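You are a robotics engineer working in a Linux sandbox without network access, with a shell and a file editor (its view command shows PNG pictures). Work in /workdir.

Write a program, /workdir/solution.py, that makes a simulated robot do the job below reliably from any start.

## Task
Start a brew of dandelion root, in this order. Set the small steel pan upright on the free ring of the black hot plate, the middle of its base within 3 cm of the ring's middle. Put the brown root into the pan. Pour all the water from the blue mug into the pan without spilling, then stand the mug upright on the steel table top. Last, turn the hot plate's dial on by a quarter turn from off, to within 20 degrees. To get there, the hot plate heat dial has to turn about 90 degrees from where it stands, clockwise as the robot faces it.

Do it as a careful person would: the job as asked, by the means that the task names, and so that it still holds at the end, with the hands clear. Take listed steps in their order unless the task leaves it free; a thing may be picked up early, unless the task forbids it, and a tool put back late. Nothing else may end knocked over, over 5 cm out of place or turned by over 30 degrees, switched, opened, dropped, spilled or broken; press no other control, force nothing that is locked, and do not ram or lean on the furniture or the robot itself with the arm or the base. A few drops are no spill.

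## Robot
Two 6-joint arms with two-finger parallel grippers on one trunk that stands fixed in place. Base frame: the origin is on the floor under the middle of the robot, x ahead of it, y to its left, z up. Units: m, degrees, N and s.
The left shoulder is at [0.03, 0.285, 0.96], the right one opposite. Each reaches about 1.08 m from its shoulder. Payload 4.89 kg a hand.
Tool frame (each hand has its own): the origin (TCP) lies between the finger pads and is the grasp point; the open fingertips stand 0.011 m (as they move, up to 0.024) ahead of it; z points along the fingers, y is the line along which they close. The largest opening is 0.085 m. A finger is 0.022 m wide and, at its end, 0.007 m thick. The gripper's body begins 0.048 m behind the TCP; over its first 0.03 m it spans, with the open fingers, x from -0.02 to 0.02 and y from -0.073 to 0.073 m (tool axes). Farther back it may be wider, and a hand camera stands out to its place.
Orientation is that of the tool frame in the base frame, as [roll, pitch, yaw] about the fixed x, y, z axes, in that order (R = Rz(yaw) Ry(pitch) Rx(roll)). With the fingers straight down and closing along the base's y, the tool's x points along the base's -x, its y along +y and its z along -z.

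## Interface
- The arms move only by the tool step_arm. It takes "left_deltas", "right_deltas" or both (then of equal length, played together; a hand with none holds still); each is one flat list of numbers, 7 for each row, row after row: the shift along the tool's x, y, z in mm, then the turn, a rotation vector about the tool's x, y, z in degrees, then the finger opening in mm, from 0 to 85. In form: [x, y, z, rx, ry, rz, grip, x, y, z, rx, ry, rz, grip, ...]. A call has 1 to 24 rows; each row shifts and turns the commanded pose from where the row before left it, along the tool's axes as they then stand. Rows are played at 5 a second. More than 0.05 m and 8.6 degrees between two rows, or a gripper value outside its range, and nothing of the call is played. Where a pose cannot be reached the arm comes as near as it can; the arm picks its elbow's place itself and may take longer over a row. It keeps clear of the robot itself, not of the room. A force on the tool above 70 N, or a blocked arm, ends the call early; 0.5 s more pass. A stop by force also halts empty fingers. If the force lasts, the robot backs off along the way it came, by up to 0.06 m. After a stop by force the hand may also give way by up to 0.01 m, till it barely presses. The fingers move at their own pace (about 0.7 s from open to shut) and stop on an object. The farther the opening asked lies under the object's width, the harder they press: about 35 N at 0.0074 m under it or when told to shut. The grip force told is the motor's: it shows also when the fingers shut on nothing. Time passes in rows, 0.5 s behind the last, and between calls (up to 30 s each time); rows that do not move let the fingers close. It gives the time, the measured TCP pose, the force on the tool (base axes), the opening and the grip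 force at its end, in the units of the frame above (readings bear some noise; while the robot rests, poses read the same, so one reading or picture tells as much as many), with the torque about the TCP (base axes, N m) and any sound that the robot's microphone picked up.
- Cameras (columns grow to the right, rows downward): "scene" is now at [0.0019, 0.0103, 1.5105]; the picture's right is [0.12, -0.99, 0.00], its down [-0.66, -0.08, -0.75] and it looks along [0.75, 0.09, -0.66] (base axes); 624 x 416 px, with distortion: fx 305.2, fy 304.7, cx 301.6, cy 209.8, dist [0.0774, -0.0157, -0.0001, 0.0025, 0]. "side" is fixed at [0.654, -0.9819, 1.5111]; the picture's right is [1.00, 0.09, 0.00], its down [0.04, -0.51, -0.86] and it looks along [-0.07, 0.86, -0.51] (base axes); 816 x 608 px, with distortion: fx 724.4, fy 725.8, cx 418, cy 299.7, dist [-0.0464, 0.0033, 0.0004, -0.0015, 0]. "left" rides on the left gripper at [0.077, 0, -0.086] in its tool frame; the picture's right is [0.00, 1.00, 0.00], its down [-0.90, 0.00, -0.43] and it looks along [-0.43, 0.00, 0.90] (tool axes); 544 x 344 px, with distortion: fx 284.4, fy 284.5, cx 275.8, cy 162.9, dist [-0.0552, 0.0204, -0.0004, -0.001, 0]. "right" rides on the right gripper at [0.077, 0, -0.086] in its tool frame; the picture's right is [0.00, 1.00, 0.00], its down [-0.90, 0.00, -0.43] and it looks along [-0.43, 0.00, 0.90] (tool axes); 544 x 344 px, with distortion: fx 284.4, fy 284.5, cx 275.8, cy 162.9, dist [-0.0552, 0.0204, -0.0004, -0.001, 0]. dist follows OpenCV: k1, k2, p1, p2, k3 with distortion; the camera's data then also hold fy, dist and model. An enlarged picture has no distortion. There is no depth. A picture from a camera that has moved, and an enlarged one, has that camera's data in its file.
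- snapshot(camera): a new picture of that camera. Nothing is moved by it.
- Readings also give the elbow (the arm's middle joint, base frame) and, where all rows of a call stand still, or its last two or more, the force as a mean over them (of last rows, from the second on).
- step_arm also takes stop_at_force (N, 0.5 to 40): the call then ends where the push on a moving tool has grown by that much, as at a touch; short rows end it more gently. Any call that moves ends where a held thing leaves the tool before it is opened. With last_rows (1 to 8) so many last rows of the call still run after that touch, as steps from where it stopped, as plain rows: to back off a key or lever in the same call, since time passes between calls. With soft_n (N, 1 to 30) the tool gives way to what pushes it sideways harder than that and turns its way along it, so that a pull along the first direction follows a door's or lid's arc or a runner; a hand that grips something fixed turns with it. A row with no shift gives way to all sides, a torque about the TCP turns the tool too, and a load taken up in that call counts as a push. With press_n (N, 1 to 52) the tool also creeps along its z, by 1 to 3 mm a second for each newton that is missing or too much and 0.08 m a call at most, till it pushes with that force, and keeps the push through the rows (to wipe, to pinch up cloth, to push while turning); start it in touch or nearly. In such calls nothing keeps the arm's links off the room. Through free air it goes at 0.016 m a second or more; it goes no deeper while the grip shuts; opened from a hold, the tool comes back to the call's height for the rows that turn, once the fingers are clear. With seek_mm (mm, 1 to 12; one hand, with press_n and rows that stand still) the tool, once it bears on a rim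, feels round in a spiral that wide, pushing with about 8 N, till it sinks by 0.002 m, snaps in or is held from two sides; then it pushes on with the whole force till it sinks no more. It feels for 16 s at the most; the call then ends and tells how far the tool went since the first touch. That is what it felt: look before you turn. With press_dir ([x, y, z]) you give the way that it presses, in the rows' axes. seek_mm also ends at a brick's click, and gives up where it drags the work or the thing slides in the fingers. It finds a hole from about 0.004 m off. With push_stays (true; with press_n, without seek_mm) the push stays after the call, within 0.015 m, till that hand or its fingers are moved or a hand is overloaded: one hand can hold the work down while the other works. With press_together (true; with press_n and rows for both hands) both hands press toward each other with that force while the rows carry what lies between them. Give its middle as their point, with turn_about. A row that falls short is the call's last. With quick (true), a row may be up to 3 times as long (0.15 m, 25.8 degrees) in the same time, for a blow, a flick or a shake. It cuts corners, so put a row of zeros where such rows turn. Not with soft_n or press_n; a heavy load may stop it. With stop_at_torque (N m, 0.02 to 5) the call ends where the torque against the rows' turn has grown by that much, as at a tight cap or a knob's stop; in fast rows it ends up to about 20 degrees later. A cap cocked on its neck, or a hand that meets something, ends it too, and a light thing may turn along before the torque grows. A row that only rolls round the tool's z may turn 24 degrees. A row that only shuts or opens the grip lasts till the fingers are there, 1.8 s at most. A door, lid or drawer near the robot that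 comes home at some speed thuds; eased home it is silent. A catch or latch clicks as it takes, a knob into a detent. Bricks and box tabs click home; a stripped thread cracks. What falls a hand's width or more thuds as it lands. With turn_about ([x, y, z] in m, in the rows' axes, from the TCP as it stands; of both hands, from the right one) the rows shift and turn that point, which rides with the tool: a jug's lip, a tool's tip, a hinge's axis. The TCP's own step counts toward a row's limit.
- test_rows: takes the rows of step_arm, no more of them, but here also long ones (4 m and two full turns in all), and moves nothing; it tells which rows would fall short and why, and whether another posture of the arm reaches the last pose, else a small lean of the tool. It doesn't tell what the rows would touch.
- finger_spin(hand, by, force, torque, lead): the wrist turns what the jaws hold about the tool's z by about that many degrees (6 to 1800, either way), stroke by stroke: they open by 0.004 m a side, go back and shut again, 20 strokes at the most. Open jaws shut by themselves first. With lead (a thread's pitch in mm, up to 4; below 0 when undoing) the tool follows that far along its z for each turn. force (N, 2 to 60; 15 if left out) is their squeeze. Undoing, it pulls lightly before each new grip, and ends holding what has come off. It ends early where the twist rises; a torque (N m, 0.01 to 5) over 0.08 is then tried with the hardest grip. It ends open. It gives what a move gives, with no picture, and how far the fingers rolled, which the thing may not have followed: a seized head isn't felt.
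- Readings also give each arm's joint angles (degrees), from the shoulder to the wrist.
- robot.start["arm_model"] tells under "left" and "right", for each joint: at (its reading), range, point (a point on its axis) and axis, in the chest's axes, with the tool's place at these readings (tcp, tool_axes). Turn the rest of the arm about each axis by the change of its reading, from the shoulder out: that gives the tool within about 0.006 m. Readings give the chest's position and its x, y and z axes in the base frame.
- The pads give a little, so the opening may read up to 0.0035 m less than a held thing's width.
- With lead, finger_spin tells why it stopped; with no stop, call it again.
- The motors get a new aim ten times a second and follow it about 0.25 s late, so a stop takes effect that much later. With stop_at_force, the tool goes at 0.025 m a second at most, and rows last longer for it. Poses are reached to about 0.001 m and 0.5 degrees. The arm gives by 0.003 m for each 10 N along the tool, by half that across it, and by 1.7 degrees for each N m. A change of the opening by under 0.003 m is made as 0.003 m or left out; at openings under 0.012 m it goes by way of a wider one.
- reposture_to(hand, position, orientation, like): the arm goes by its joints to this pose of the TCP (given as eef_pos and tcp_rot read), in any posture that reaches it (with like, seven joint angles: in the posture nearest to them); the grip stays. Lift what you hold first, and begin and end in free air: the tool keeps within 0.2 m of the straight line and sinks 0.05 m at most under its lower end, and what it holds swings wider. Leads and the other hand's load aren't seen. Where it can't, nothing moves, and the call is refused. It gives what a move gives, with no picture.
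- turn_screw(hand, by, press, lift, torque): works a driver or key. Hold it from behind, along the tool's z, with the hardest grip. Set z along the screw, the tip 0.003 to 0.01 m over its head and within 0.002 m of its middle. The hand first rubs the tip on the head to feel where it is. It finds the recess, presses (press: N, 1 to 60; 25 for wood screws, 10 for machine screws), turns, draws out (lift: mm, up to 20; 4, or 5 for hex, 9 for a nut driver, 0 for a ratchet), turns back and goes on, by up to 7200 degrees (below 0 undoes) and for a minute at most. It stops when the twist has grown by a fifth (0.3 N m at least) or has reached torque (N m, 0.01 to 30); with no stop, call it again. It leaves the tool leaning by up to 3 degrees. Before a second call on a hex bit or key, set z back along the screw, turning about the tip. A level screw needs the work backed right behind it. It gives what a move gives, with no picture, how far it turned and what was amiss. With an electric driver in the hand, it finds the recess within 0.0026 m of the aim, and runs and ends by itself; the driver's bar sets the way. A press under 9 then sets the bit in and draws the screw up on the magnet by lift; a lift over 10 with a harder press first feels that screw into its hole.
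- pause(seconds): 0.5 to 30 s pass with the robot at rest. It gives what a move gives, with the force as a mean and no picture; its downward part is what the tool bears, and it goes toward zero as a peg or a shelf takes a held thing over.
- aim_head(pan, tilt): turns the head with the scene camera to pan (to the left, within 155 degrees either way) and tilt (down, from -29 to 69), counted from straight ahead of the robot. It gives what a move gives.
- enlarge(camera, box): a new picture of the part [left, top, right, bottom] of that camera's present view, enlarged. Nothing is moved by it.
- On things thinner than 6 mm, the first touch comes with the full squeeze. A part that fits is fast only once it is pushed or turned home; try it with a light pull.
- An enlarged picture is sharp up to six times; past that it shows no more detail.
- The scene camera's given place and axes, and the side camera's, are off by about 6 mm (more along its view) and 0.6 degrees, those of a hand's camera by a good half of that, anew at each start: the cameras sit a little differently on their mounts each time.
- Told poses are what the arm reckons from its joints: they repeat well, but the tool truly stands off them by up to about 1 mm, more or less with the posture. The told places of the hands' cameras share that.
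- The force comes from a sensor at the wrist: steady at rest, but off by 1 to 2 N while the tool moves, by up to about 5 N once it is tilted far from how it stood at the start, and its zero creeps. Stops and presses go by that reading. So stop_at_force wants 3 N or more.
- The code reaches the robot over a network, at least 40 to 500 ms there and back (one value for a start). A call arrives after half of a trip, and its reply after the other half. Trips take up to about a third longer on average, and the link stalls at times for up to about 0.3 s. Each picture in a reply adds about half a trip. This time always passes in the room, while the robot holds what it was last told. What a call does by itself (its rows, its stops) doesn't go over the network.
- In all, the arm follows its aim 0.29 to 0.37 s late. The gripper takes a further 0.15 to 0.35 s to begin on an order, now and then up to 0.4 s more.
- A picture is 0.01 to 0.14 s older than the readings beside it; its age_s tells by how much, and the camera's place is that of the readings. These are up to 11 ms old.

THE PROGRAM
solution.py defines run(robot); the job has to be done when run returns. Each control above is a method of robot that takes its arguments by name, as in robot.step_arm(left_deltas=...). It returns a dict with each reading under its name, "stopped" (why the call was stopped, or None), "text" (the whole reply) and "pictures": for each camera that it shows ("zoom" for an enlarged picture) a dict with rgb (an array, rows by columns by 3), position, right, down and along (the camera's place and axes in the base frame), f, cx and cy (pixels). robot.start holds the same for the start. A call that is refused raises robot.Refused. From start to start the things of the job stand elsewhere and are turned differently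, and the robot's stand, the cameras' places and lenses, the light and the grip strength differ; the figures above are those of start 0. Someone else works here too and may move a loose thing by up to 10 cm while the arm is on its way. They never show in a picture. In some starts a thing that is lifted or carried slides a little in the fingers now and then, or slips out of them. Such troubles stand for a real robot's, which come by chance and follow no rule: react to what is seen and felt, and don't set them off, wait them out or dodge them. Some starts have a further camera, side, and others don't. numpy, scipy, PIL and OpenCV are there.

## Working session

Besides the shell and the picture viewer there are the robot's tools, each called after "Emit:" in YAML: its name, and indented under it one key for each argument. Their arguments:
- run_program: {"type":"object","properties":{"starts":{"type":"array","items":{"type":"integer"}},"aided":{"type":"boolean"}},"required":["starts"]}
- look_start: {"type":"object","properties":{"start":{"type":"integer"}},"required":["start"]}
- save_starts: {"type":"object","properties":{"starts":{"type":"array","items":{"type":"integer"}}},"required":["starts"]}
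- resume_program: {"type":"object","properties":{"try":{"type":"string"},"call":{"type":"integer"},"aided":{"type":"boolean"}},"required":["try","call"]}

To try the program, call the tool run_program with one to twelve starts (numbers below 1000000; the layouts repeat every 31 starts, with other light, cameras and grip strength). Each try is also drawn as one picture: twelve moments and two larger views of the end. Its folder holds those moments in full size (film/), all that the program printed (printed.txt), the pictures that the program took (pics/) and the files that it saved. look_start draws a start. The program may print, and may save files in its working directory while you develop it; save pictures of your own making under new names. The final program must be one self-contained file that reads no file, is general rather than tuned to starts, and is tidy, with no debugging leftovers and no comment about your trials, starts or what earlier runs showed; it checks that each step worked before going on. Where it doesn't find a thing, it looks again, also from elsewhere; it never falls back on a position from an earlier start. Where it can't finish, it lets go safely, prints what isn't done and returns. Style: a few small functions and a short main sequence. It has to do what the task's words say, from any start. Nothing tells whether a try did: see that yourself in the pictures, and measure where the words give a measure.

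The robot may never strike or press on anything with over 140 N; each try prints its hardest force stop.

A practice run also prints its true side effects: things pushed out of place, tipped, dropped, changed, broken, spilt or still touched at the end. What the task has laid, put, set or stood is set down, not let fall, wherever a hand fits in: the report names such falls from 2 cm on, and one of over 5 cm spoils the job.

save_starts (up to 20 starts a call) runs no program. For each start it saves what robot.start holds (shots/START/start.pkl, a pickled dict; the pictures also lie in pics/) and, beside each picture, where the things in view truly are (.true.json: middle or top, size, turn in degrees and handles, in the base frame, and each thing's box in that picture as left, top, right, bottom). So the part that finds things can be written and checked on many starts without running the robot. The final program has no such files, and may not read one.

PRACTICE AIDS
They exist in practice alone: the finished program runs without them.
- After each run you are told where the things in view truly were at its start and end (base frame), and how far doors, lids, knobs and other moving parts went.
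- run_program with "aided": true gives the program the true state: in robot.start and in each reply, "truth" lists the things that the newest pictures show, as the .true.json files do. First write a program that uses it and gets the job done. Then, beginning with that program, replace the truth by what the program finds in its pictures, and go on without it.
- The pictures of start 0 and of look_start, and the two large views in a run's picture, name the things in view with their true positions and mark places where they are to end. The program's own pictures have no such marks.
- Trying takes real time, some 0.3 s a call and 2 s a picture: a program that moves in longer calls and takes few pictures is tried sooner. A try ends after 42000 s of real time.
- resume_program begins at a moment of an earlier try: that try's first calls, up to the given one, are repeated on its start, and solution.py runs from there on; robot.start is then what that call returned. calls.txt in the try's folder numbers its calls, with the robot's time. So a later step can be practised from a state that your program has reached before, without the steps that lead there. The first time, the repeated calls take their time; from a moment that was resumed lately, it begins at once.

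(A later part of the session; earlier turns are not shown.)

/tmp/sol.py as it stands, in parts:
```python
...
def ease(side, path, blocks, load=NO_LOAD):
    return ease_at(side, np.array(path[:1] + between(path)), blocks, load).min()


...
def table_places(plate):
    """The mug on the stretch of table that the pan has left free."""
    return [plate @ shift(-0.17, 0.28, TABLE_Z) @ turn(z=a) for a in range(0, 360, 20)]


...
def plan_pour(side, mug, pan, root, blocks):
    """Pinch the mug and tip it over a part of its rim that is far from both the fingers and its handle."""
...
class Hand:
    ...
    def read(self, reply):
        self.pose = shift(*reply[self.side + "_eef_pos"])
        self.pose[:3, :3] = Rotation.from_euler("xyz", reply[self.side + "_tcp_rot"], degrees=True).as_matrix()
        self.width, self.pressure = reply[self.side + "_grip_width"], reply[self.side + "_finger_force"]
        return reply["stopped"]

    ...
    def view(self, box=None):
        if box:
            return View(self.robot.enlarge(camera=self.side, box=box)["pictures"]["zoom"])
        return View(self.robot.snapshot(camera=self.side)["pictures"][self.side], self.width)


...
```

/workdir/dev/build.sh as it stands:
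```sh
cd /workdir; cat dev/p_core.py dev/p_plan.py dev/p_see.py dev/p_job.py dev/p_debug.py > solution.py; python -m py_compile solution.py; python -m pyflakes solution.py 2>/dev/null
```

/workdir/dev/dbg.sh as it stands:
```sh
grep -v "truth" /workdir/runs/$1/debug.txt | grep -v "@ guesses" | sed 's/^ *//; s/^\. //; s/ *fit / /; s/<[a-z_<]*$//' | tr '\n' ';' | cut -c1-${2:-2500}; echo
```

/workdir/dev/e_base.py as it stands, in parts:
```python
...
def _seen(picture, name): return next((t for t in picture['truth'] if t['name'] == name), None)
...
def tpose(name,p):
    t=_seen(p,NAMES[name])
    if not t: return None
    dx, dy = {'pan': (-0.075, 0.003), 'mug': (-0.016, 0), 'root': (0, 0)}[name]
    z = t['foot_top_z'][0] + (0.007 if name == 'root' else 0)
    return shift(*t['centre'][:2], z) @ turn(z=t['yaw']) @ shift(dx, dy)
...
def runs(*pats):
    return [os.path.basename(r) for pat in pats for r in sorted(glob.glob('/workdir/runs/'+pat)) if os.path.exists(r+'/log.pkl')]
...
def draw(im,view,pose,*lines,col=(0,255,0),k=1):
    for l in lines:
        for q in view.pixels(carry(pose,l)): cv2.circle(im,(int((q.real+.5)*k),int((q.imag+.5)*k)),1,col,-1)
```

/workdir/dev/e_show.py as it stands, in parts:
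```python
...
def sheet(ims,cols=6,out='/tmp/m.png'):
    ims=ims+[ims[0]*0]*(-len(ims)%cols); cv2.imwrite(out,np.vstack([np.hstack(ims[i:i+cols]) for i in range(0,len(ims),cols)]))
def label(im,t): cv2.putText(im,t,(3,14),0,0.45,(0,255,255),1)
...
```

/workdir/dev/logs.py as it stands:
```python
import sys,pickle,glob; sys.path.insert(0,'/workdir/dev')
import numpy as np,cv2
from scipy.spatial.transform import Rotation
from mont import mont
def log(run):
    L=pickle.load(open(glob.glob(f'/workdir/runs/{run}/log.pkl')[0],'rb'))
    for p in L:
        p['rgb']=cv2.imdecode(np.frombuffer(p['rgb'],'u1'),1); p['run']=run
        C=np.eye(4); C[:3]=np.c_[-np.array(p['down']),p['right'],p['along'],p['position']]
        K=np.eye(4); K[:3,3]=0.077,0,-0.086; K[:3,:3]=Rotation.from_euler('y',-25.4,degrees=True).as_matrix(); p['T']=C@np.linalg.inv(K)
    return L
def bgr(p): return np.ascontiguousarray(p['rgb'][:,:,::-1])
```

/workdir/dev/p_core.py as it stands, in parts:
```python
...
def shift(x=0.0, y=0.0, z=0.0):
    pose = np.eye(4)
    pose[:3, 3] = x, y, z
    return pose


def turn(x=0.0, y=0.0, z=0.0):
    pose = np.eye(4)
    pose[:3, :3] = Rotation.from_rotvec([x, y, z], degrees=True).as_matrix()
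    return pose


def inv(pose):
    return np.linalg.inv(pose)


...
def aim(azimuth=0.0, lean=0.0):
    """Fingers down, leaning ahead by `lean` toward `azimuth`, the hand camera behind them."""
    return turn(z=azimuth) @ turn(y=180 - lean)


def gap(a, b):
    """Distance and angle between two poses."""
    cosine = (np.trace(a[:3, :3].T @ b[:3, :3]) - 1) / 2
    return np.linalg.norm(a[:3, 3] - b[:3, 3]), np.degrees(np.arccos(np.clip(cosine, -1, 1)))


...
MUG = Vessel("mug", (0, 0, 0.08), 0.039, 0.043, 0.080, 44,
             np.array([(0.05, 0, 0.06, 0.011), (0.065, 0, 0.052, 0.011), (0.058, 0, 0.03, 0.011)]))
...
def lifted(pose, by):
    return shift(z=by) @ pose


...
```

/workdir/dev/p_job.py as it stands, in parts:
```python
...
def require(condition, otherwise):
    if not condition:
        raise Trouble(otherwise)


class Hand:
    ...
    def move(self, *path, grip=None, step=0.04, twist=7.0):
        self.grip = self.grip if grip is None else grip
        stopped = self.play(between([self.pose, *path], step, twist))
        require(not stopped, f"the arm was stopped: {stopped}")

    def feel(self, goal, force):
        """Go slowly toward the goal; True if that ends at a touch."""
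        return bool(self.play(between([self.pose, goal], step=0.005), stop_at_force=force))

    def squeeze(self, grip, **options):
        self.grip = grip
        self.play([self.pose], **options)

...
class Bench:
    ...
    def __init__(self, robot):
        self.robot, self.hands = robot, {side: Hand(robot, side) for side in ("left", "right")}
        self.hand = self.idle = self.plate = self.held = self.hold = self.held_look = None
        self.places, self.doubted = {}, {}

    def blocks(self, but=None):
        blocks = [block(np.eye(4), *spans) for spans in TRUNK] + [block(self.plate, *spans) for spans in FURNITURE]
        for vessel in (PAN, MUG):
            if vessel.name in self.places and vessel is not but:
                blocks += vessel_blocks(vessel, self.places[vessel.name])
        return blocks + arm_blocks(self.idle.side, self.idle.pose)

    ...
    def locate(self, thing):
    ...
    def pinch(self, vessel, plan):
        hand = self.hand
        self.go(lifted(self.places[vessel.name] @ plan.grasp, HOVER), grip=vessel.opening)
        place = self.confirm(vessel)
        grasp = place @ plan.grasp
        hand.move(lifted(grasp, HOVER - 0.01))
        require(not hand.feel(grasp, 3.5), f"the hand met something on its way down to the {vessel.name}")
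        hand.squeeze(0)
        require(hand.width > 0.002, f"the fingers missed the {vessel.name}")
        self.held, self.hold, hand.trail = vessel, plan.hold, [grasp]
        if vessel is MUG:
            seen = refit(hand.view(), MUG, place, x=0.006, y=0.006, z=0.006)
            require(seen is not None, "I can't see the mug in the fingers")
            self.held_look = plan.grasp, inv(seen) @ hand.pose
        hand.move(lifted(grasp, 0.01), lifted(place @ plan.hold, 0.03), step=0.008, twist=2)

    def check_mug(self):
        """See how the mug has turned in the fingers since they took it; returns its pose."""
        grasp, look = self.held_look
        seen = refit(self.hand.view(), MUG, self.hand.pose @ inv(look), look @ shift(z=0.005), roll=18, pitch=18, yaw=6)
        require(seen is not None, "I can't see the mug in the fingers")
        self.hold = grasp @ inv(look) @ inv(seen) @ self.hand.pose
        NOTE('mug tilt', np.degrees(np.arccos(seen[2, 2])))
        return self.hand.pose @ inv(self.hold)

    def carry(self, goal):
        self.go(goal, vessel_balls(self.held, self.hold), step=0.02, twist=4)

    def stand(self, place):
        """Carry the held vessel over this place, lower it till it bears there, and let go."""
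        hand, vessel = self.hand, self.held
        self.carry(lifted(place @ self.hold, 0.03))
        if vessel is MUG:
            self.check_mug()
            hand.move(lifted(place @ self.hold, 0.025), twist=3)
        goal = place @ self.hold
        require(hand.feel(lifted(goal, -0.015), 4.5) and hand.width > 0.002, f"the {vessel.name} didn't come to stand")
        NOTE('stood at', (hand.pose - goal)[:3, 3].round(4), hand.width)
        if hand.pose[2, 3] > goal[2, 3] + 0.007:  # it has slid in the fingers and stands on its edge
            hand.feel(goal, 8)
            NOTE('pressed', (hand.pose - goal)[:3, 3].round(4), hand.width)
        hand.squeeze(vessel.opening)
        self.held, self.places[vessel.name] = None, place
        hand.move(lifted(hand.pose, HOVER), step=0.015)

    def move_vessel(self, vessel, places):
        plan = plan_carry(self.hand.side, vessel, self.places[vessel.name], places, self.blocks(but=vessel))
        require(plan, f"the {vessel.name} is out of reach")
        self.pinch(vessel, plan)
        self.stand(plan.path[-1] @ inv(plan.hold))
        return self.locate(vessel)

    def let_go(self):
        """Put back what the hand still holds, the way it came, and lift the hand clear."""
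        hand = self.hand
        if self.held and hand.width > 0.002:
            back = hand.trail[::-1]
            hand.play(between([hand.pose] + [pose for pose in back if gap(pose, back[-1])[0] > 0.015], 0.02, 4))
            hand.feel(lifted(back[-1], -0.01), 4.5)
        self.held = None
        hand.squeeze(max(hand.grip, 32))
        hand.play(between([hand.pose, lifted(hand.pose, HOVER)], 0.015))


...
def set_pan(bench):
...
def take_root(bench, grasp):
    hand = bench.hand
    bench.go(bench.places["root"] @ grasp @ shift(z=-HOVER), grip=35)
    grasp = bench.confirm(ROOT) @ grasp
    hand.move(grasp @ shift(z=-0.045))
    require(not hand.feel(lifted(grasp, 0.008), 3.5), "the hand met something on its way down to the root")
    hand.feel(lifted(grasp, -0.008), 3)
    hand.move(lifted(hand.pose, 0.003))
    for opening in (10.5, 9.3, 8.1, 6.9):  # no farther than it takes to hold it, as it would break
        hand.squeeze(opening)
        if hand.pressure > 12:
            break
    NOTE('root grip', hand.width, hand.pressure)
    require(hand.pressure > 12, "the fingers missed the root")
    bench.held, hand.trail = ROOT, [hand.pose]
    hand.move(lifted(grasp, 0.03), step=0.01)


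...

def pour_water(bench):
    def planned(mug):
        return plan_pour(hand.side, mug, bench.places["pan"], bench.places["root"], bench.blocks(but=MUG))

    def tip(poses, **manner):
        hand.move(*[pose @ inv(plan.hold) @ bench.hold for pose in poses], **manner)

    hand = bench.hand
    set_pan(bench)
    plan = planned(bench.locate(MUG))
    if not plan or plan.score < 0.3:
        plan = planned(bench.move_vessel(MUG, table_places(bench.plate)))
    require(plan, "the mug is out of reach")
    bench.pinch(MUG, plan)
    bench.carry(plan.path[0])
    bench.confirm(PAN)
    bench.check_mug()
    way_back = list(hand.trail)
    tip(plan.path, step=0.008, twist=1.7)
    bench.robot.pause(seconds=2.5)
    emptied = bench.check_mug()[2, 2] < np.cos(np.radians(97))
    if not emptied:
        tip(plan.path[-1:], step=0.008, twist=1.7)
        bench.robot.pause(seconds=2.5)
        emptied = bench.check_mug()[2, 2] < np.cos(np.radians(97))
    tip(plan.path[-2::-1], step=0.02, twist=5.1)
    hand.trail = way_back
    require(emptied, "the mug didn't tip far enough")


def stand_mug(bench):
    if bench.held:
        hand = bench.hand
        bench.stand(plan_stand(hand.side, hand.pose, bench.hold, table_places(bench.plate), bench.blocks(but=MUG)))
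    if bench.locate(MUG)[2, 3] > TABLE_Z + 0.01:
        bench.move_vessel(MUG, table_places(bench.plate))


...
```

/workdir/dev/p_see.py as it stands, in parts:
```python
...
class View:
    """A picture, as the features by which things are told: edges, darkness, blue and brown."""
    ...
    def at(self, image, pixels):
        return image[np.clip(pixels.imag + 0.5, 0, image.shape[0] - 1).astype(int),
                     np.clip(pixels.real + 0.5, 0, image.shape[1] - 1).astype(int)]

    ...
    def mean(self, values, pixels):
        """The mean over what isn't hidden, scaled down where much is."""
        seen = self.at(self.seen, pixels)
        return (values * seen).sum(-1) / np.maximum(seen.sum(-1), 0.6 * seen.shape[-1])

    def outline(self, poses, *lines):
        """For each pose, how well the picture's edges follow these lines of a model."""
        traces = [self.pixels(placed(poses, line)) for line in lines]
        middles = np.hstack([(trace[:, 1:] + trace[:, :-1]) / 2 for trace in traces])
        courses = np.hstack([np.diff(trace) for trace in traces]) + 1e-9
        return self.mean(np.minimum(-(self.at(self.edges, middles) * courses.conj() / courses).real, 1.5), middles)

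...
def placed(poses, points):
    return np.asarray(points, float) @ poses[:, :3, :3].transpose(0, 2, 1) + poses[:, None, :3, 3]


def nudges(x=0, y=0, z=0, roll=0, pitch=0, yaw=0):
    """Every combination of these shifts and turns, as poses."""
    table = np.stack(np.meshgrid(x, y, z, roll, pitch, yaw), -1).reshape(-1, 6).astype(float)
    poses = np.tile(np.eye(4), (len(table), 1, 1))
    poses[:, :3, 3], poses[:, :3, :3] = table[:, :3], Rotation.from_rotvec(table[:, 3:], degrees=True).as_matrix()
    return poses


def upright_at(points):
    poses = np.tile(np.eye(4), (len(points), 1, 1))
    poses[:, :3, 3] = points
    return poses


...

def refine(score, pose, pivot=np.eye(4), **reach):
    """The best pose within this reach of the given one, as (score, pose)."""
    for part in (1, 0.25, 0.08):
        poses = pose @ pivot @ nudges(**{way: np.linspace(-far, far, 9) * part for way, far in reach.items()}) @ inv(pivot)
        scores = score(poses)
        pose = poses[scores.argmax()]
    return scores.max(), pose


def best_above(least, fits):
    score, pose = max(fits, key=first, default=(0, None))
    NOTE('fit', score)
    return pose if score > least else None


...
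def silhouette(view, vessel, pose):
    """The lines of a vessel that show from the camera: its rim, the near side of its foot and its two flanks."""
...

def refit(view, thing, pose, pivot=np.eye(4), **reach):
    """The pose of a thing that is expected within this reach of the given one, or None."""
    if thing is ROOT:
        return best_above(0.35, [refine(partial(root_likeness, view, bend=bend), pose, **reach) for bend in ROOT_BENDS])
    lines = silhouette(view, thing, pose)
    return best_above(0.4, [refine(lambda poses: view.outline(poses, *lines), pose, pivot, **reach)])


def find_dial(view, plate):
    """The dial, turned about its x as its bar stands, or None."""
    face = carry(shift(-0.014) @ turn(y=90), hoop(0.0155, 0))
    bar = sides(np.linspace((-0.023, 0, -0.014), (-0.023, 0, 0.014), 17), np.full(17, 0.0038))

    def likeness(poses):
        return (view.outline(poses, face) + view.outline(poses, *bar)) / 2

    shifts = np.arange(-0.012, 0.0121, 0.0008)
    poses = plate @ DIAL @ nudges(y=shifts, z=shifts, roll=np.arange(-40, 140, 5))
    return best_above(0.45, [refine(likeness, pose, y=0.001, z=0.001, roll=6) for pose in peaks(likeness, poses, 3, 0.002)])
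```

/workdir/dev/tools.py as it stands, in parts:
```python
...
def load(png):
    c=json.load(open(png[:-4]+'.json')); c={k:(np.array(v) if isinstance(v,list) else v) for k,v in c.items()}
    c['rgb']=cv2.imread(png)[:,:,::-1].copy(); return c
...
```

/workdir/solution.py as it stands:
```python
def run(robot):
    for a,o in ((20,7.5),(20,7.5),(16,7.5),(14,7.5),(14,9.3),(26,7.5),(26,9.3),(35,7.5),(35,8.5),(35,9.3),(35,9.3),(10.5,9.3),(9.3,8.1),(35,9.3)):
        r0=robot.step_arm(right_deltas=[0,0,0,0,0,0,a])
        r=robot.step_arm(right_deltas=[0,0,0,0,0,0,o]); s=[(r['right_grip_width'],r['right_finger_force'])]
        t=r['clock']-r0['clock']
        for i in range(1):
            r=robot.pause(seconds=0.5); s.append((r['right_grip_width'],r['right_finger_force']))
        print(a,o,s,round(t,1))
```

```bash
cd /workdir; cat > dev/x_root.py <<'E'

def NOTE(*a): pass
def run(robot):
    hand=Hand(robot,'right'); root=shift(0.564,-0.027,0.907)@turn(z=-95)
    hand.move(lifted(hand.pose,0.03),grip=35)
    for along,asks in ((0.005,(7.0,)),(0.015,(7.8,7)),(0.025,(8.6,7)),(0.035,(9.5,7)),(0.045,(10.3,7)),(-0.01,(5.5,)),(0.035,(5,3,0))):
        g=root@shift(along,0.0,0.0015-0.007)@aim(180,0)@shift(z=-0.024)
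        hand.move(lifted(g,0.02),grip=35); hand.feel(lifted(g,-0.008),3); hand.move(lifted(hand.pose,0.003))
        for o in asks:
            hand.squeeze(o); print(along,o,hand.width,hand.pressure,end=' | '); hand.squeeze(35)
        print(round(hand.pose[2,3]-g[2,3],4))
        hand.move(lifted(g,0.02),grip=35)
E
cat dev/p_core.py dev/p_plan.py dev/p_see.py dev/p_job.py dev/x_root.py > solution.py
```

```text
(no output)
```

Emit:
resume_program:
  try: "018_start49"
  call: 40
  aided: true

```text
start 49: the program ran to its end; ended at 175 s after 56 calls; force stops 0; side effects: root broken; picture: runs/025_start49/film.png
truly, at the start (base frame, m): milk pan middle [0.765, 0.19, 0.949], turned 180.0 degrees; hot plate top [0.815, -0.15, 0.965], turned -90.0 degrees; dandelion root middle [0.564, -0.027, 0.908], turned -95.0 degrees; enamel mug middle [0.589, 0.38, 0.94], turned -127.0 degrees; hot plate heat dial middle [0.619, -0.23, 0.937], turned to 210.0 degrees (shut 210.0, open 0.0); mini oven temperature dial middle [0.683, 0.318, 1.092], turned to -0.0 degrees (shut 0.0, open 270.0)
truly, at the end (base frame, m): milk pan middle [0.77, -0.203, 1.014], turned -126.0 degrees; dandelion root middle [0.562, -0.027, 0.908], turned -93.0 degrees; enamel mug middle [0.589, 0.38, 0.94], turned -127.0 degrees; cooking table top top [0.824, 0.2, 0.9], turned -90.0 degrees; hot plate heat dial middle [0.619, -0.23, 0.937], turned to 210.0 degrees (shut 210.0, open 0.0); hot plate middle [0.795, -0.15, 0.932], turned -90.0 degrees; mini oven timer dial middle [0.683, 0.318, 0.994], turned to -0.0 degrees (shut 0.0, open 270.0); mini oven temperature dial middle [0.683, 0.318, 1.092], turned to -0.0 degrees (shut 0.0, open 270.0)
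truly, parts that move: hot plate heat dial turns from 210 (shut) to 0 (open) degrees: 210 at the start, 210 to 210 on the way, 210 at the end; mini oven temperature dial turns from 0 (shut) to 270 (open) degrees: -0 at the start, -0 to -0 on the way, -0 at the end; mini oven timer dial turns from 0 (shut) to 270 (open) degrees: -0 at the start, -0 to -0 on the way, -0 at the end
0.005 7.0 0.0104 15.3 | 0.0005
0.015 7.8 0.0112 12.8 | 0.015 7 0.0112 16.7 | 0.0006
0.025 8.6 0.012 13.0 | 0.025 7 0.012 17.1 | 0.0008
0.035 9.5 0.0127 14.0 | 0.035 7 0.012 19.0 | 0.0006
0.045 10.3 0.0127 11.2 | 0.045 7 0.0123 20.9 | 0.0008
-0.01 5.5 0.0084 22.9 | 0.0006
0.035 5 0.0108 20.6 | 0.035 3 0.0108 21.4 | 0.035 0 0.0097 34.7 | 0.0005
```

```bash
cd /workdir; python - <<'E'
import json,glob,collections
C=collections.Counter()
for f in glob.glob('shots/*/pics/000_*.true.json'):
    for t in json.load(open(f))['things']:
        if t['name'] in('dandelion root','milk pan','enamel mug'): C[t['name'],tuple(t['size'])]+=1
print(C)
E
cat dev/e_held.py; cat dev/e_base.py; sh dev/dbg.sh 018_start49 4000; grep truth runs/018_start49/debug.txt | grep mug
```

```text
Counter({('milk pan', (0.288, 0.145, 0.098)): 160, ('dandelion root', (0.135, 0.016, 0.016)): 160, ('enamel mug', (0.118, 0.086, 0.08)): 160})
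from e_show import *
from e_base import _seen
for r in runs('009_*','010_*'):
    L=log(r); T=tplate(L); line=r[9:]; k=0
    for i,p in enumerate(L):
        w=p['where']
        if w.startswith('picture<pinch') or w.startswith('picture<stand') or w=='picture<pour_water':
            th=MUG if 'pour' in w else PAN; v=View(p,0.008); t=_seen(p,{'pan':'milk pan','mug':'enamel mug'}[th.name])
            if not L[i-1]['where'].startswith('picture<pinch') and 'pinch' in w:
                s,P=refit(v,th,tpose(th.name,p),x=0.006,y=0.006,z=0.006); hold=inv(P)@p['T']; line+=' | %s %.2f d%.0f (%.0f)'%(th.name,s,gap(P,tpose(th.name,p))[0]*1000,t.get('tilt',0))
            else:
                s,P=refit(v,th,p['T']@inv(hold),hold@shift(z=0.005),roll=14,pitch=14,yaw=6)
                line+='  %.2f %.0f/%s'%(s,np.degrees(np.arccos(P[2,2])),t and round(t.get('tilt',0)))
    print(line)
import sys,time,os,glob; sys.path.insert(0,'/workdir/dev')
exec(''.join(open('/workdir/dev/%s.py'%p).read() for p in('p_core','p_plan','p_see')))
from logs import log,bgr
import pickle
def NOTE(*a): pass
def _seen(picture, name): return next((t for t in picture['truth'] if t['name'] == name), None)
NAMES = {'pan': 'milk pan', 'mug': 'enamel mug', 'root': 'dandelion root'}
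def tpose(name,p):
    t=_seen(p,NAMES[name])
    if not t: return None
    dx, dy = {'pan': (-0.075, 0.003), 'mug': (-0.016, 0), 'root': (0, 0)}[name]
    z = t['foot_top_z'][0] + (0.007 if name == 'root' else 0)
    return shift(*t['centre'][:2], z) @ turn(z=t['yaw']) @ shift(dx, dy)
def tplate(L):
    for p in L:
      for t in p['truth']:
        if t['name'] == 'hot plate heat dial':
            return shift(*t['centre'][:2]) @ turn(z=round(np.degrees(np.arctan2(-t['axis'][1], -t['axis'][0])))) @ shift(0.196, 0.08)
def runs(*pats):
    return [os.path.basename(r) for pat in pats for r in sorted(glob.glob('/workdir/runs/'+pat)) if os.path.exists(r+'/log.pkl')]
def err(a,b):
    d=inv(b)@a; return '(%4.1f %4.1f %4.1f)'%(d[0,3]*1000,d[1,3]*1000,heading(d))
def draw(im,view,pose,*lines,col=(0,255,0),k=1):
    for l in lines:
        for q in view.pixels(carry(pose,l)): cv2.circle(im,(int((q.real+.5)*k),int((q.imag+.5)*k)),1,col,-1)
 1.26 @ find_plate; 1.35 @ find_plate;pan 1.0 0.65 0.0316 @ locate;= pan 0.029 0.341 0.900 -178 err -1 -3 2; 0.95 @ confirm;stood at [0.0001 0.0001 0.0054] 0.0072 @ stand;pan 1.14 0.24 0.034 @ locate;pan 0.61 0.6 0.0334 @ locate;pan 0.6 0.24 -0.0289 @ locate;pan 0.59 0.28 0.0358 @ locate;pan 0.55 0.39 0.0344 @ locate;pan 0.54 0.35 0.0417 @ locate;pan 0.48 0.33 0.0265 @ locate;pan 0.46 0.3 0.07 @ locate;pan 1.2 0.38 0.0255 @ locate;= pan 0.008 0.006 0.965 -126 err -1 3 -0;pan 1.23 0.5 0.0252 @ locate;= pan 0.007 0.006 0.965 -126 err -1 2 -0; 0.63 @ root_is_in_pan; 0.0 @ find_root_in_pan; 1.34 @ locate;= root -0.244 0.124 0.907 -94 err -1 4 0; 0.96 @ confirm;STOP 42 play<squeeze<take_root<add_root stopped in row 1 (right hand): the held thing left the tool; the commanded pose is now the measured one;root grip 0.0084 19.3 @ take_root; 0.57 @ confirm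;laid [0.0008 0.0004 0.0004] 0.0084 19.8 @ add_root; 0.78 @ root_is_in_pan; 0.87 @ find_root_in_pan;pan 1.31 0.61 0.0179 @ locate;= pan 0.005 0.008 0.965 -126 err -2 -0 -0;mug 1.46 1.24 0.39 @ locate;= mug -0.216 0.546 0.900 -128 err -2 -3 -1; 1.1 @ confirm; 0.91 @ pinch; 0.2 @ confirm;the pan seems to have been moved. I'll try again.;pan 1.24 0.08 0.07 @ locate;pan 0.9 0.22 0.06 @ locate;pan 0.79 0.35 0.07 @ locate;pan 0.78 0.17 0.0437 @ locate;pan 0.56 0.68 0.0267 @ locate;pan 0.52 0.48 0.0277 @ locate;pan 0.49 0.18 0.06 @ locate;pan 0.48 0.35 0.07 @ locate;pan 1.22 0.57 0.0175 @ locate;= pan 0.005 0.007 0.965 -126 err -2 -0 -0;mug 1.42 1.08 0.4 @ locate;= mug -0.201 0.550 0.900 -146 err -0 -5 1; 1.18 @ confirm; 0.96 @ pinch; 0.2 @ confirm; 0.75 @ check_mug;mug tilt 2.98 @ check_mug; 0.51 @ check_mug;mug tilt 118.33 @ check_mug; 0.42 @ check_mug;mug tilt 6.28 @ check_mug;stood at [-0.0001 -0.0002  0.0191] 0.0076 @ stand;pressed [ 0.     -0.0007  0.0188] 0.0076 @ stand;mug 1.36 0.07 0.42 @ locate;mug 0.71 0.08 0.0244 @ locate;mug 0.7 0.1 0.06 @ locate;mug 0.6 0.24 0.07 @ locate;mug 0.57 0.15 0.06 @ locate;mug 0.49 0.23 0.0416 @ locate;mug 0.43 0.25 0.07 @ locate;mug 0.42 0.12 0.28 @ locate;mug 1.31 0.98 0.45 @ locate;= mug -0.153 0.286 0.900 -178 err 1 -2 -0; 1.17 @ find_dial;dial [-0.      0.0006  0.0025] -1.4 @ read_dial;centred [0.0003 0.0003 0.    ] 0.19 0.0333 @ twist_dial;centred [-0.0002 -0.0002 -0.0002] 0.32 0.0333 @ twist_dial;centred [-0.0001  0.     -0.0001] 0.21 0.0333 @ twist_dial;123 play<move<twist_dial<turn_dial ['heard: click']; 1.21 @ find_dial;dial [-0.      0.0002  0.0021] 90.63 @ read_dial;The brew is started.;calls 128 clock 299.3;

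      truth enamel mug (0.593, 0.382, 0.941, -135, 2) at play<squeeze<pinch<pour_water
      truth enamel mug (0.595, 0.385, 0.964, -137, 4) at play<move<pinch<pour_water
      truth enamel mug (0.702, 0.094, 1.136, -131, 7) at play<move<go<carry<pour_water
      truth enamel mug (0.879, -0.192, 1.095, -121, 7) at play<move<go<carry<pour_water
      truth enamel mug (0.668, 0.146, 1.137, -133, 10) at play<let_go
      truth enamel mug (0.597, 0.387, 0.955, -140, 10) at play<let_go
      truth enamel mug (0.599, 0.386, 0.943, -140, 10) at play<feel<let_go
      truth enamel mug (0.601, 0.387, 0.94, -147, 0) at play<squeeze<let_go
      truth enamel mug (0.604, 0.386, 0.941, -153, 2) at play<squeeze<pinch<pour_water
      truth enamel mug (0.61, 0.389, 0.963, -157, 5) at play<move<pinch<pour_water
      truth enamel mug (0.673, 0.084, 1.126, -152, 15) at play<move<go<carry<pour_water
      truth enamel mug (0.883, -0.181, 1.085, -130, 15) at play<move<go<carry<pour_water
      truth enamel mug (0.893, -0.204, 1.093, -118, 29) at play<move<tip<pour_water
      truth enamel mug (0.894, -0.205, 1.101, -123, 66) at play<move<tip<pour_water
      truth enamel mug (0.879, -0.181, 1.107, -135, 103) at play<move<tip<pour_water
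      truth enamel mug (0.876, -0.175, 1.112, -138, 109) at play<move<tip<pour_water
      truth enamel mug (0.882, -0.191, 1.08, -115, 18) at play<move<tip<pour_water
      truth enamel mug (0.879, -0.185, 1.083, -117, 20) at play<move<tip<pour_water
      truth enamel mug (0.639, 0.128, 1.126, -148, 20) at play<move<go<carry<stand<stand_mug
      truth enamel mug (0.642, 0.13, 0.955, -148, 20) at play<move<go<carry<stand<stand_mug
      truth enamel mug (0.641, 0.128, 0.949, -153, 15) at play<move<stand<stand_mug
      truth enamel mug (0.641, 0.128, 0.943, -153, 15) at play<feel<stand<stand_mug
      truth enamel mug (0.645, 0.133, 0.94, -178, 0) at play<squeeze<stand<stand_mug
```

```bash
cd /workdir; cat > dev/e_h2.py <<'E'
from e_show import *
from e_base import _seen
ims=[]
for r in sys.argv[1:]:
  for p in log(r):
    w=p['where']
    if 'check_mug' in w or w.startswith('view<pinch'):
        im=bgr(p); t=_seen(p,'enamel mug'); label(im,'%d %s %s w%.4f'%(p['call'],w[5:25],t and t['tilt'],p['width'])); ims.append(im)
        print(p['call'],t)
sheet(ims,3)
E
cd dev; python e_h2.py 018_start49
```

```text
63 {'name': 'enamel mug', 'centre': [0.593, 0.382, 0.941], 'size': [0.118, 0.086, 0.08], 'yaw': -134.0, 'tilt': 2, 'foot_top_z': [0.898, 0.984], 'handles': [[0.553, 0.342, 0.951]]}
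86 {'name': 'enamel mug', 'centre': [0.604, 0.386, 0.941], 'size': [0.118, 0.086, 0.08], 'yaw': -153.0, 'tilt': 2, 'foot_top_z': [0.898, 0.984], 'handles': [[0.554, 0.36, 0.951]]}
91 {'name': 'enamel mug', 'centre': [0.883, -0.181, 1.085], 'size': [0.118, 0.086, 0.08], 'yaw': -130.0, 'tilt': 15, 'foot_top_z': [1.031, 1.139], 'handles': [[0.846, -0.225, 1.081]]}
97 {'name': 'enamel mug', 'centre': [0.876, -0.175, 1.112], 'size': [0.118, 0.086, 0.08], 'yaw': -138.0, 'tilt': 109, 'foot_top_z': [1.036, 1.188], 'handles': [[0.831, -0.202, 1.135]]}
102 {'name': 'enamel mug', 'centre': [0.641, 0.13, 0.955], 'size': [0.118, 0.086, 0.08], 'yaw': -148.0, 'tilt': 20, 'foot_top_z': [0.897, 1.013], 'handles': [[0.593, 0.099, 0.946]]}
```

View /tmp/m.png

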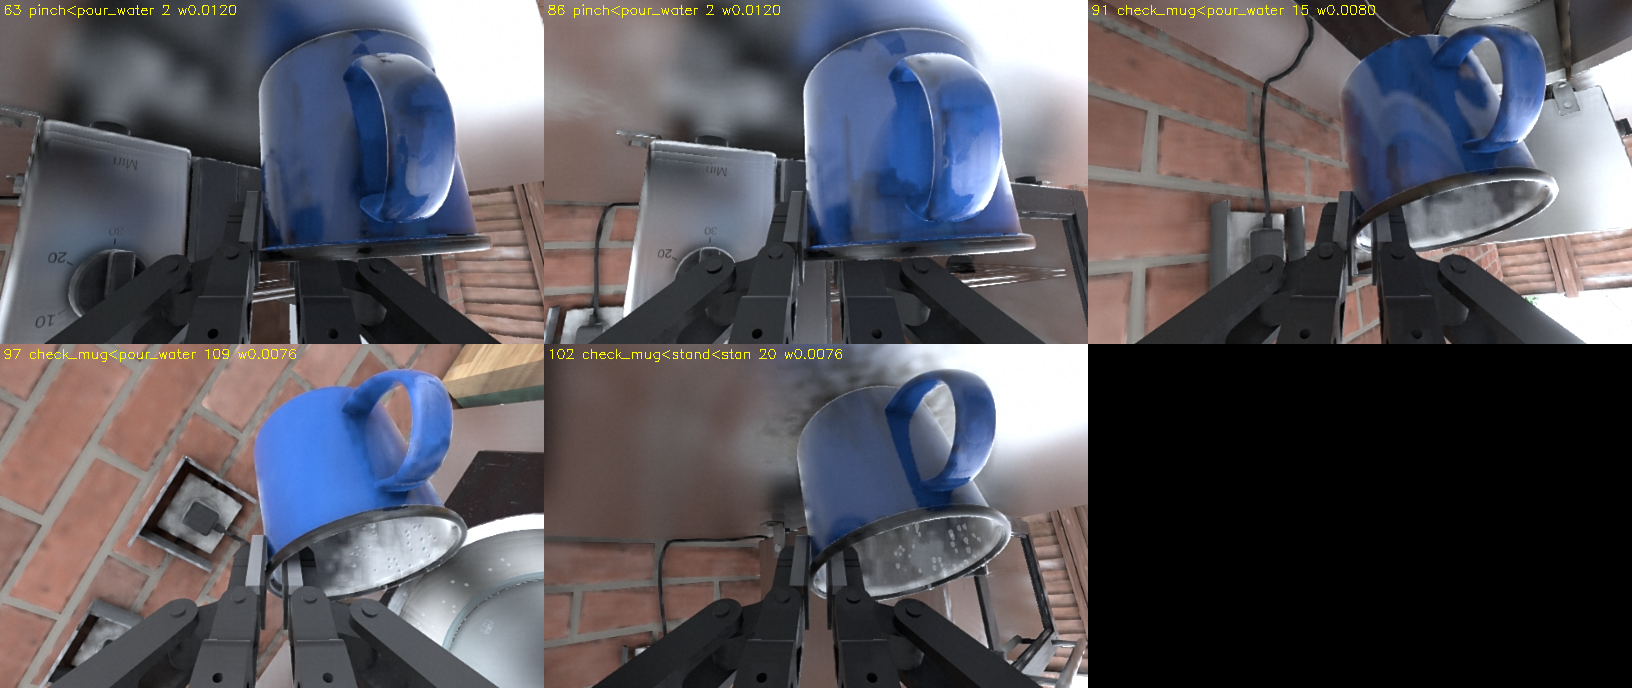

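```bash
cd /workdir; python - <<'E'
s=open('dev/p_see.py').read()
s=s.replace('''def nudges(x=0, y=0, z=0, roll=0, pitch=0, yaw=0):
    """Every combination of these shifts and turns, as poses."""
    table = np.stack(np.meshgrid(x, y, z, roll, pitch, yaw), -1).reshape(-1, 6).astype(float)
    poses = np.tile(np.eye(4), (len(table), 1, 1))
    poses[:, :3, 3], poses[:, :3, :3] = table[:, :3], Rotation.from_rotvec(table[:, 3:], degrees=True).as_matrix()
    return poses


def upright_at(points):
    poses = np.tile(np.eye(4), (len(points), 1, 1))
    poses[:, :3, 3] = points
    return poses
''','''def poses_at(points, turns=(0, 0, 0)):
    poses = np.tile(np.eye(4), (len(points), 1, 1))
    poses[:, :3, 3], poses[:, :3, :3] = points, Rotation.from_rotvec(turns, degrees=True).as_matrix()
    return poses


def nudges(x=0, y=0, z=0, roll=0, pitch=0, yaw=0):
    """Every combination of these shifts and turns, as poses."""
    table = np.stack(np.meshgrid(x, y, z, roll, pitch, yaw), -1).reshape(-1, 6).astype(float)
    return poses_at(table[:, :3], table[:, 3:])
''').replace('upright_at','poses_at')
s=s.replace('''def refine(score, pose, pivot=np.eye(4), **reach):
    """The best pose within this reach of the given one, as (score, pose)."""
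    for part in (1, 0.25, 0.08):
        poses = pose @ pivot @ nudges(**{way: np.linspace(-far, far, 9) * part for way, far in reach.items()}) @ inv(pivot)
''','''def refine(score, pose, **reach):
    """The best pose within this reach of the given one, as (score, pose)."""
    for part in (1, 0.25, 0.08):
        poses = pose @ nudges(**{way: np.linspace(-far, far, 9) * part for way, far in reach.items()})
''')
s=s.replace('''def refit(view, thing, pose, pivot=np.eye(4), **reach):''','''def refit(view, thing, pose, **reach):''').replace("*lines), pose, pivot, **reach)])","*lines), pose, **reach)])")
s=s.replace('''def find_dial(view''','''def facing(view, poses):
    """These poses of a round thing, each turned about its own z to have x toward the camera."""
    x, y, _ = np.einsum("nij,ni->jn", poses[:, :3, :3], view.eye - poses[:, :3, 3])
    return poses @ nudges(yaw=np.degrees(np.arctan2(y, x)))


def find_held_mug(view, mug, tool):
    """The mug in the fingers, where it may have slid and turned from this pose: by its outline and its blue side."""
    rim, foot, *flanks = silhouette(view, MUG, facing(view, mug[None])[0])
    blue, grip = np.clip(view.blue - np.median(view.blue[view.seen == 0]), 0, 0.2) / 0.2, tool @ shift(z=0.01)

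    def blueness(poses, out):
        border = [foot - (0, 0, out), foot + (0, 0, 0.07 + out), np.concatenate(flanks) * (1 + np.array([out, out, 0]) / MUG.wall)]
        pixels = view.pixels(placed(poses, np.concatenate(border)))
        return view.mean(view.at(blue, pixels), pixels)

    def likeness(poses):
        poses = facing(view, poses)
        contrast = np.mean([blueness(poses, -out) - blueness(poses, out) for out in (0.002, 0.006, 0.015)], 0)
        return contrast + 0.5 * view.outline(poses, rim, foot, *flanks)

    random, middle, spread = np.random.default_rng(0), np.zeros(6), np.diag(np.square([0.008, 0.001, 0.012, 8, 14, 6]))
    for _ in range(14):
        slides = random.multivariate_normal(middle, spread, 1200)
        poses = grip @ poses_at(slides[:, :3], slides[:, 3:]) @ inv(grip) @ mug
        scores = likeness(poses)
        best = slides[np.argsort(scores)[-60:]]
        middle, spread = best.mean(0), 1.4 * np.cov(best.T)
    return best_above(0.5, [(scores.max(), poses[scores.argmax()])])


def find_dial(view''')
open('dev/p_see.py','w').write(s)
E
cat > dev/e_held.py <<'E'
from e_show import *
import e_base
from e_base import _seen
S=[0]
def N(*a): S[0]=a[1]
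e_base.NOTE=N
ims=[]
for r in runs(*sys.argv[1:]):
    L=log(r); line=r; hold=None
    for i,p in enumerate(L):
        w=p['where']; t=_seen(p,'enamel mug')
        old=w.startswith('picture'); 
        if ('pinch<pour' in w or 'pinch<move_vessel<pour' in w) and 'confirm' not in w and not (old and 'pinch' in L[i-1]['where']):
            v=View(p,p.get('width') or 0.012); P0=refit(v,MUG,tpose('mug',p),x=0.006,y=0.006,z=0.006)
            if P0 is None: hold=None; continue
            hold=inv(P0)@p['T']; line+=' | %.2f'%S[0]
        elif not (hold is not None and ('check_mug' in w or w=='picture<pour_water')): continue
        v=View(p,p.get('width') or 0.012); t0=time.time(); E=p['T']@inv(hold); P=find_held_mug(v,E,p['T'])
        if P is None: line+='  NONE %.2f'%S[0]; P=E
        else: line+='  %.2f %.0f/%s d%.0f,%.0f'%(S[0],np.degrees(np.arccos(P[2,2])),t and round(t.get('tilt',0)),np.linalg.norm((P-E)@(0,0,.08,1))*1000,np.degrees(np.arccos(P[:3,2]@E[:3,2])))
        if gap(P,E)[0]>0.012 or S[0]<0.7:
            im=bgr(p); draw(im,v,P,*silhouette(v,MUG,P)); label(im,'%s %d %.2f'%(r,p['call'],S[0])); ims.append(im[:,100:])
    print(line)
print(time.time()-t0)
if ims: sheet(ims[:12],4)
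E
cd dev; python e_held.py '018*' '009*' '010*'
```

```text
018_start40 | 1.00  1.09 2/2 d3,2 | 1.00  1.09 1/1 d5,1  1.35 3/3 d4,4  1.53 115/115 d4,5  1.51 6/7 d3,4
018_start49 | 0.92  1.12 3/2 d3,3 | 0.97  1.11 2/2 d4,2  1.05 14/15 d13,16  1.26 109/109 d15,21  0.99 21/20 d16,21
009_start0
009_start1 | 1.14  1.06 0/0 d0,0  1.55 113/113 d56,6
009_start2
009_start3
010_start0 | 1.11  1.20 1/0 d2,1  1.42 111/112 d56,6
010_start14 | 1.04  1.26 1/0 d7,1  1.46 108/108 d62,5
010_start18
010_start2 | 1.26  1.19 0/0 d0,0 | 1.22  1.19 0/0 d0,0 | 1.25  1.18 0/0 d0,0 | 1.23  1.18 1/0 d0,1
010_start20 | 1.08  1.15 1/0 d1,1  1.48 113/113 d58,5
010_start25 | 1.19  1.30 1/0 d0,1  1.44 114/109 d53,9
010_start27 | 1.02  1.02 1/0 d5,1  1.39 117/112 d49,10
010_start28 | 1.26  1.27 2/0 d8,2 | 1.24  1.23 2/0 d6,2 | 1.25  1.23 1/0 d10,1 | 1.24  1.23 2/0 d4,2
010_start29 | 1.05  1.08 1/0 d2,1  1.26 105/105 d57,10
010_start3 | 0.96  1.17 2/0 d8,2 | 1.20  1.18 1/0 d3,1 | 1.00  1.18 1/0 d9,1 | 1.17  1.19 1/0 d3,1
010_start7 | 1.09  1.22 1/0 d9,1 | 1.11  1.20 2/0 d7,2 | 1.15  1.21 1/0 d8,1 | 1.14  1.21 1/0 d8,1
010_start9 | 1.08  1.08 0/0 d1,0  1.51 112/113 d56,7
0.2765693664550781
```

View /tmp/m.png

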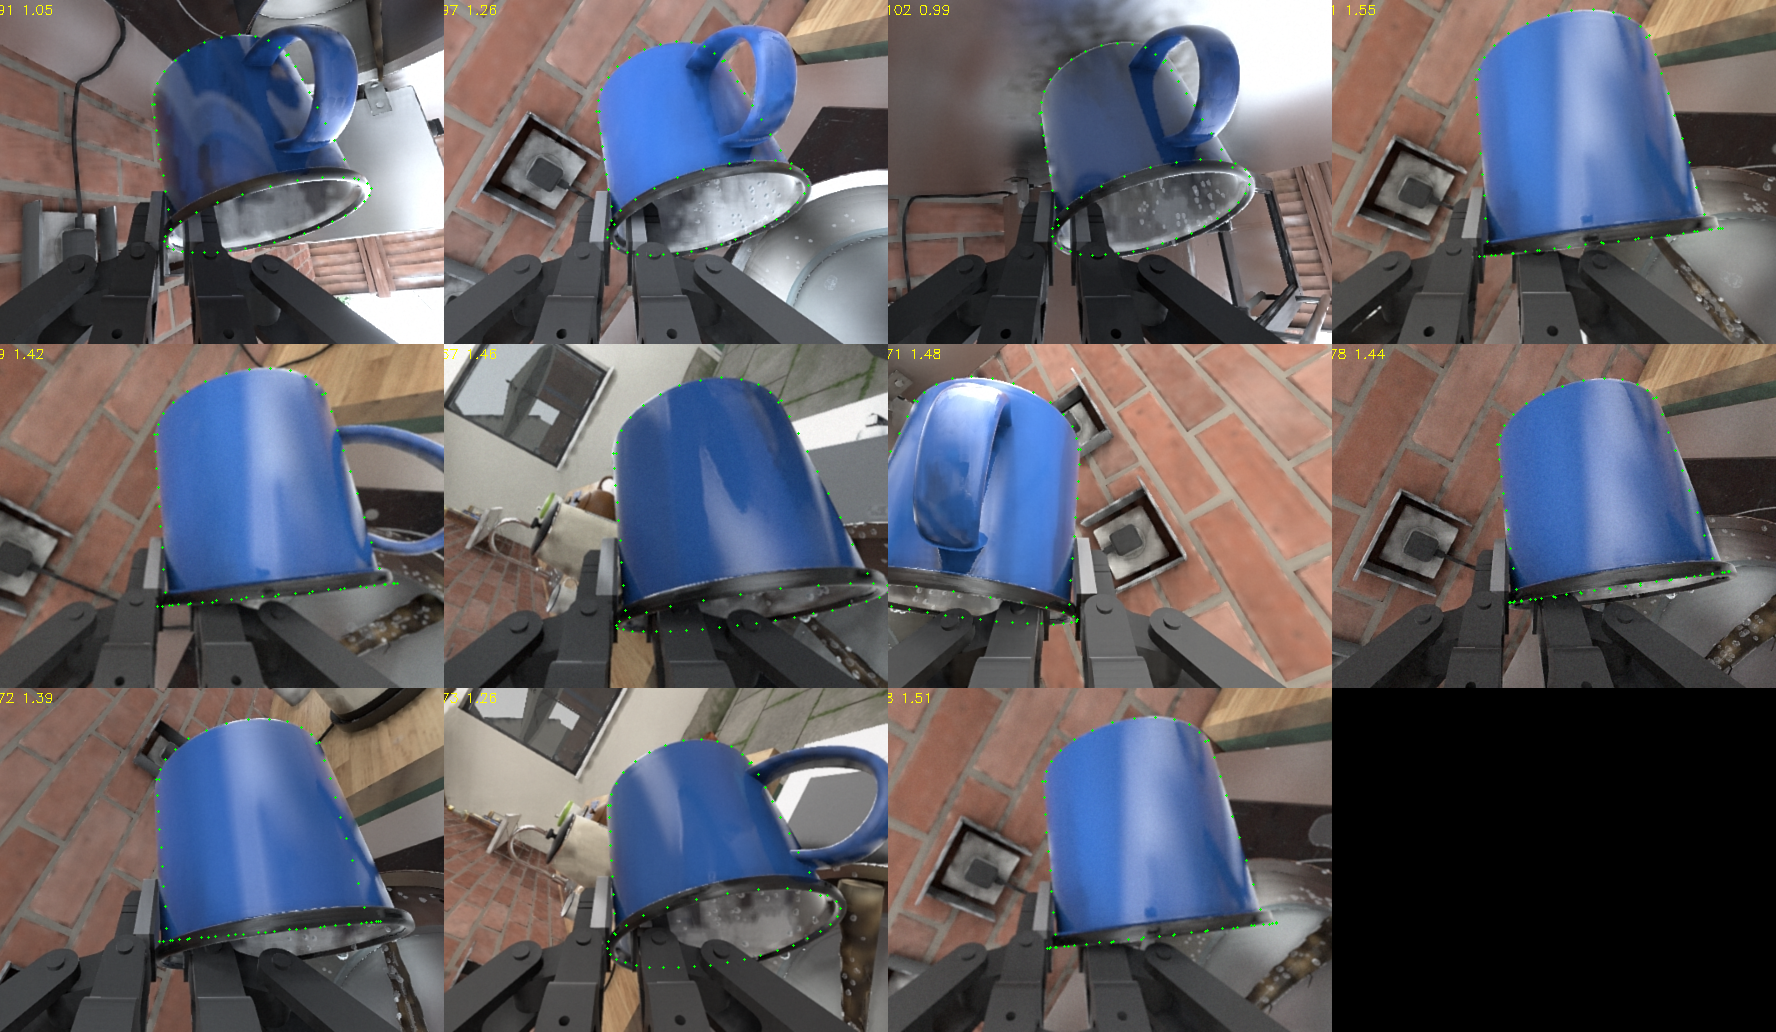

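```bash
cd /workdir; python - <<'E'
s=open('dev/p_see.py').read()
s=s.replace('''def facing(view, poses):
    """These poses of a round thing, each turned about its own z to have x toward the camera."""
    x, y, _ = np.einsum("nij,ni->jn", poses[:, :3, :3], view.eye - poses[:, :3, 3])
''','''def facing(point, poses):
    """These poses of a round thing, each turned about its own z to have x toward a point."""
    x, y, _ = np.einsum("nij,ni->jn", poses[:, :3, :3], point - poses[:, :3, 3])
''').replace("facing(view, mug[None])","facing(view.eye, mug[None])").replace("facing(view, poses)\n        contrast","facing(view.eye, poses)\n        contrast")
s=s.replace('''    return best_above(0.5, [(scores.max(), poses[scores.argmax()])])
''','''    seen, expected = facing(grip[:3, 3], np.array([poses[scores.argmax()], mug]))
    return best_above(0.6, [(scores.max(), seen @ inv(expected) @ mug)])
''')
open('dev/p_see.py','w').write(s)
s=open('dev/p_job.py').read()
s=s.replace(" = self.hold = self.held_look = None"," = self.hold = None")
s=s.replace('''        if vessel is MUG:
            seen = refit(hand.view(), MUG, place, x=0.006, y=0.006, z=0.006)
            require(seen is not None, "I can't see the mug in the fingers")
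            self.held_look = plan.grasp, inv(seen) @ hand.pose
''','')
a=s.index('    def check_mug'); b=s.index('    def carry(self, goal)')
s=s[:a]+'''    def check_mug(self):
        """See how the mug lies in the fingers by now; returns its tilt."""
        tool = self.hand.pose
        seen = find_held_mug(self.hand.view(), tool @ inv(self.hold), tool)
        require(seen is not None, "I can't see the mug in the fingers")
        NOTE('mug tilt', np.degrees(np.arccos(seen[2, 2])), 'slid %.3f %.0f' % gap(self.hold, inv(seen) @ tool), self.hand.width)
        self.hold = inv(seen) @ tool
        return np.degrees(np.arccos(seen[2, 2]))

'''+s[b:]
s=s.replace('''        self.carry(lifted(place @ self.hold, 0.03))
        if vessel is MUG:
            self.check_mug()
            hand.move(lifted(place @ self.hold, 0.025), twist=3)
''','''        self.carry(lifted(place @ self.hold, 0.045))
        if vessel is MUG:
            self.check_mug()
            hand.move(lifted(place @ self.hold, 0.025), twist=3)
''')
s=s.replace("gap(pose, back[-1])[0] > 0.015]","gap(pose, back[-1])[0] > 0.028]")
s=s.replace('''    for opening in (10.5, 9.3, 8.1, 6.9):  # no farther than it takes to hold it, as it would break
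        hand.squeeze(opening)
        if hand.pressure > 12:
            break
    NOTE('root grip', hand.width, hand.pressure)
    require(hand.pressure > 12, "the fingers missed the root")
''','''    hand.squeeze(7)  # a few millimetres under its width: enough to hold it, and too little to break it
    NOTE('root grip', hand.width, hand.pressure)
    require(hand.pressure > 6, "the fingers missed the root")
''')
a=s.index('def pour_water'); b=s.index('def stand_mug')
s=s[:a]+'''def pour_water(bench):
    def planned(mug):
        return plan_pour(hand.side, mug, bench.places["pan"], bench.places["root"], bench.blocks(but=MUG))

    def as_held(poses):
        return [pose @ inv(plan.hold) @ bench.hold for pose in poses]

    def tip(poses):
        hand.move(*as_held(poses), step=0.008, twist=1.7)
        bench.robot.pause(seconds=2.5)
        return bench.check_mug() > 100

    hand = bench.hand
    set_pan(bench)
    plan = planned(bench.locate(MUG))
    if not plan or plan.score < 0.3:
        plan = planned(bench.move_vessel(MUG, table_places(bench.plate)))
    require(plan, "the mug is out of reach")
    bench.pinch(MUG, plan)
    bench.carry(lifted(plan.path[0], 0.015))
    bench.check_mug()
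    around = bench.blocks(but=MUG)
    NOTE('pour ease', plan.score, ease(hand.side, plan.path, around), ease(hand.side, as_held(plan.path), around))
    require(ease(hand.side, as_held(plan.path), around) > -0.1, "the mug has slid too far in the fingers")
    way_back = list(hand.trail)
    emptied = tip(plan.path) or tip(plan.path[-1:])
    hand.move(*as_held(plan.path[-2::-1]), step=0.02, twist=5.1)
    hand.trail = way_back
    require(emptied, "the mug didn't tip far enough")


'''+s[b:]
open('dev/p_job.py','w').write(s)
E
sh dev/build.sh; cd dev; python e_held.py '018*'
```

```text
018_start40 | 1.00  1.09 2/2 d3,2 | 1.00  1.09 1/1 d5,1  1.35 3/3 d4,4  1.53 115/115 d4,5  1.51 6/7 d3,4
018_start49 | 0.92  1.12 3/2 d3,3 | 0.97  1.11 2/2 d4,2  1.05 14/15 d13,16  1.26 109/109 d15,21  0.99 21/20 d16,21
0.3231637477874756
```

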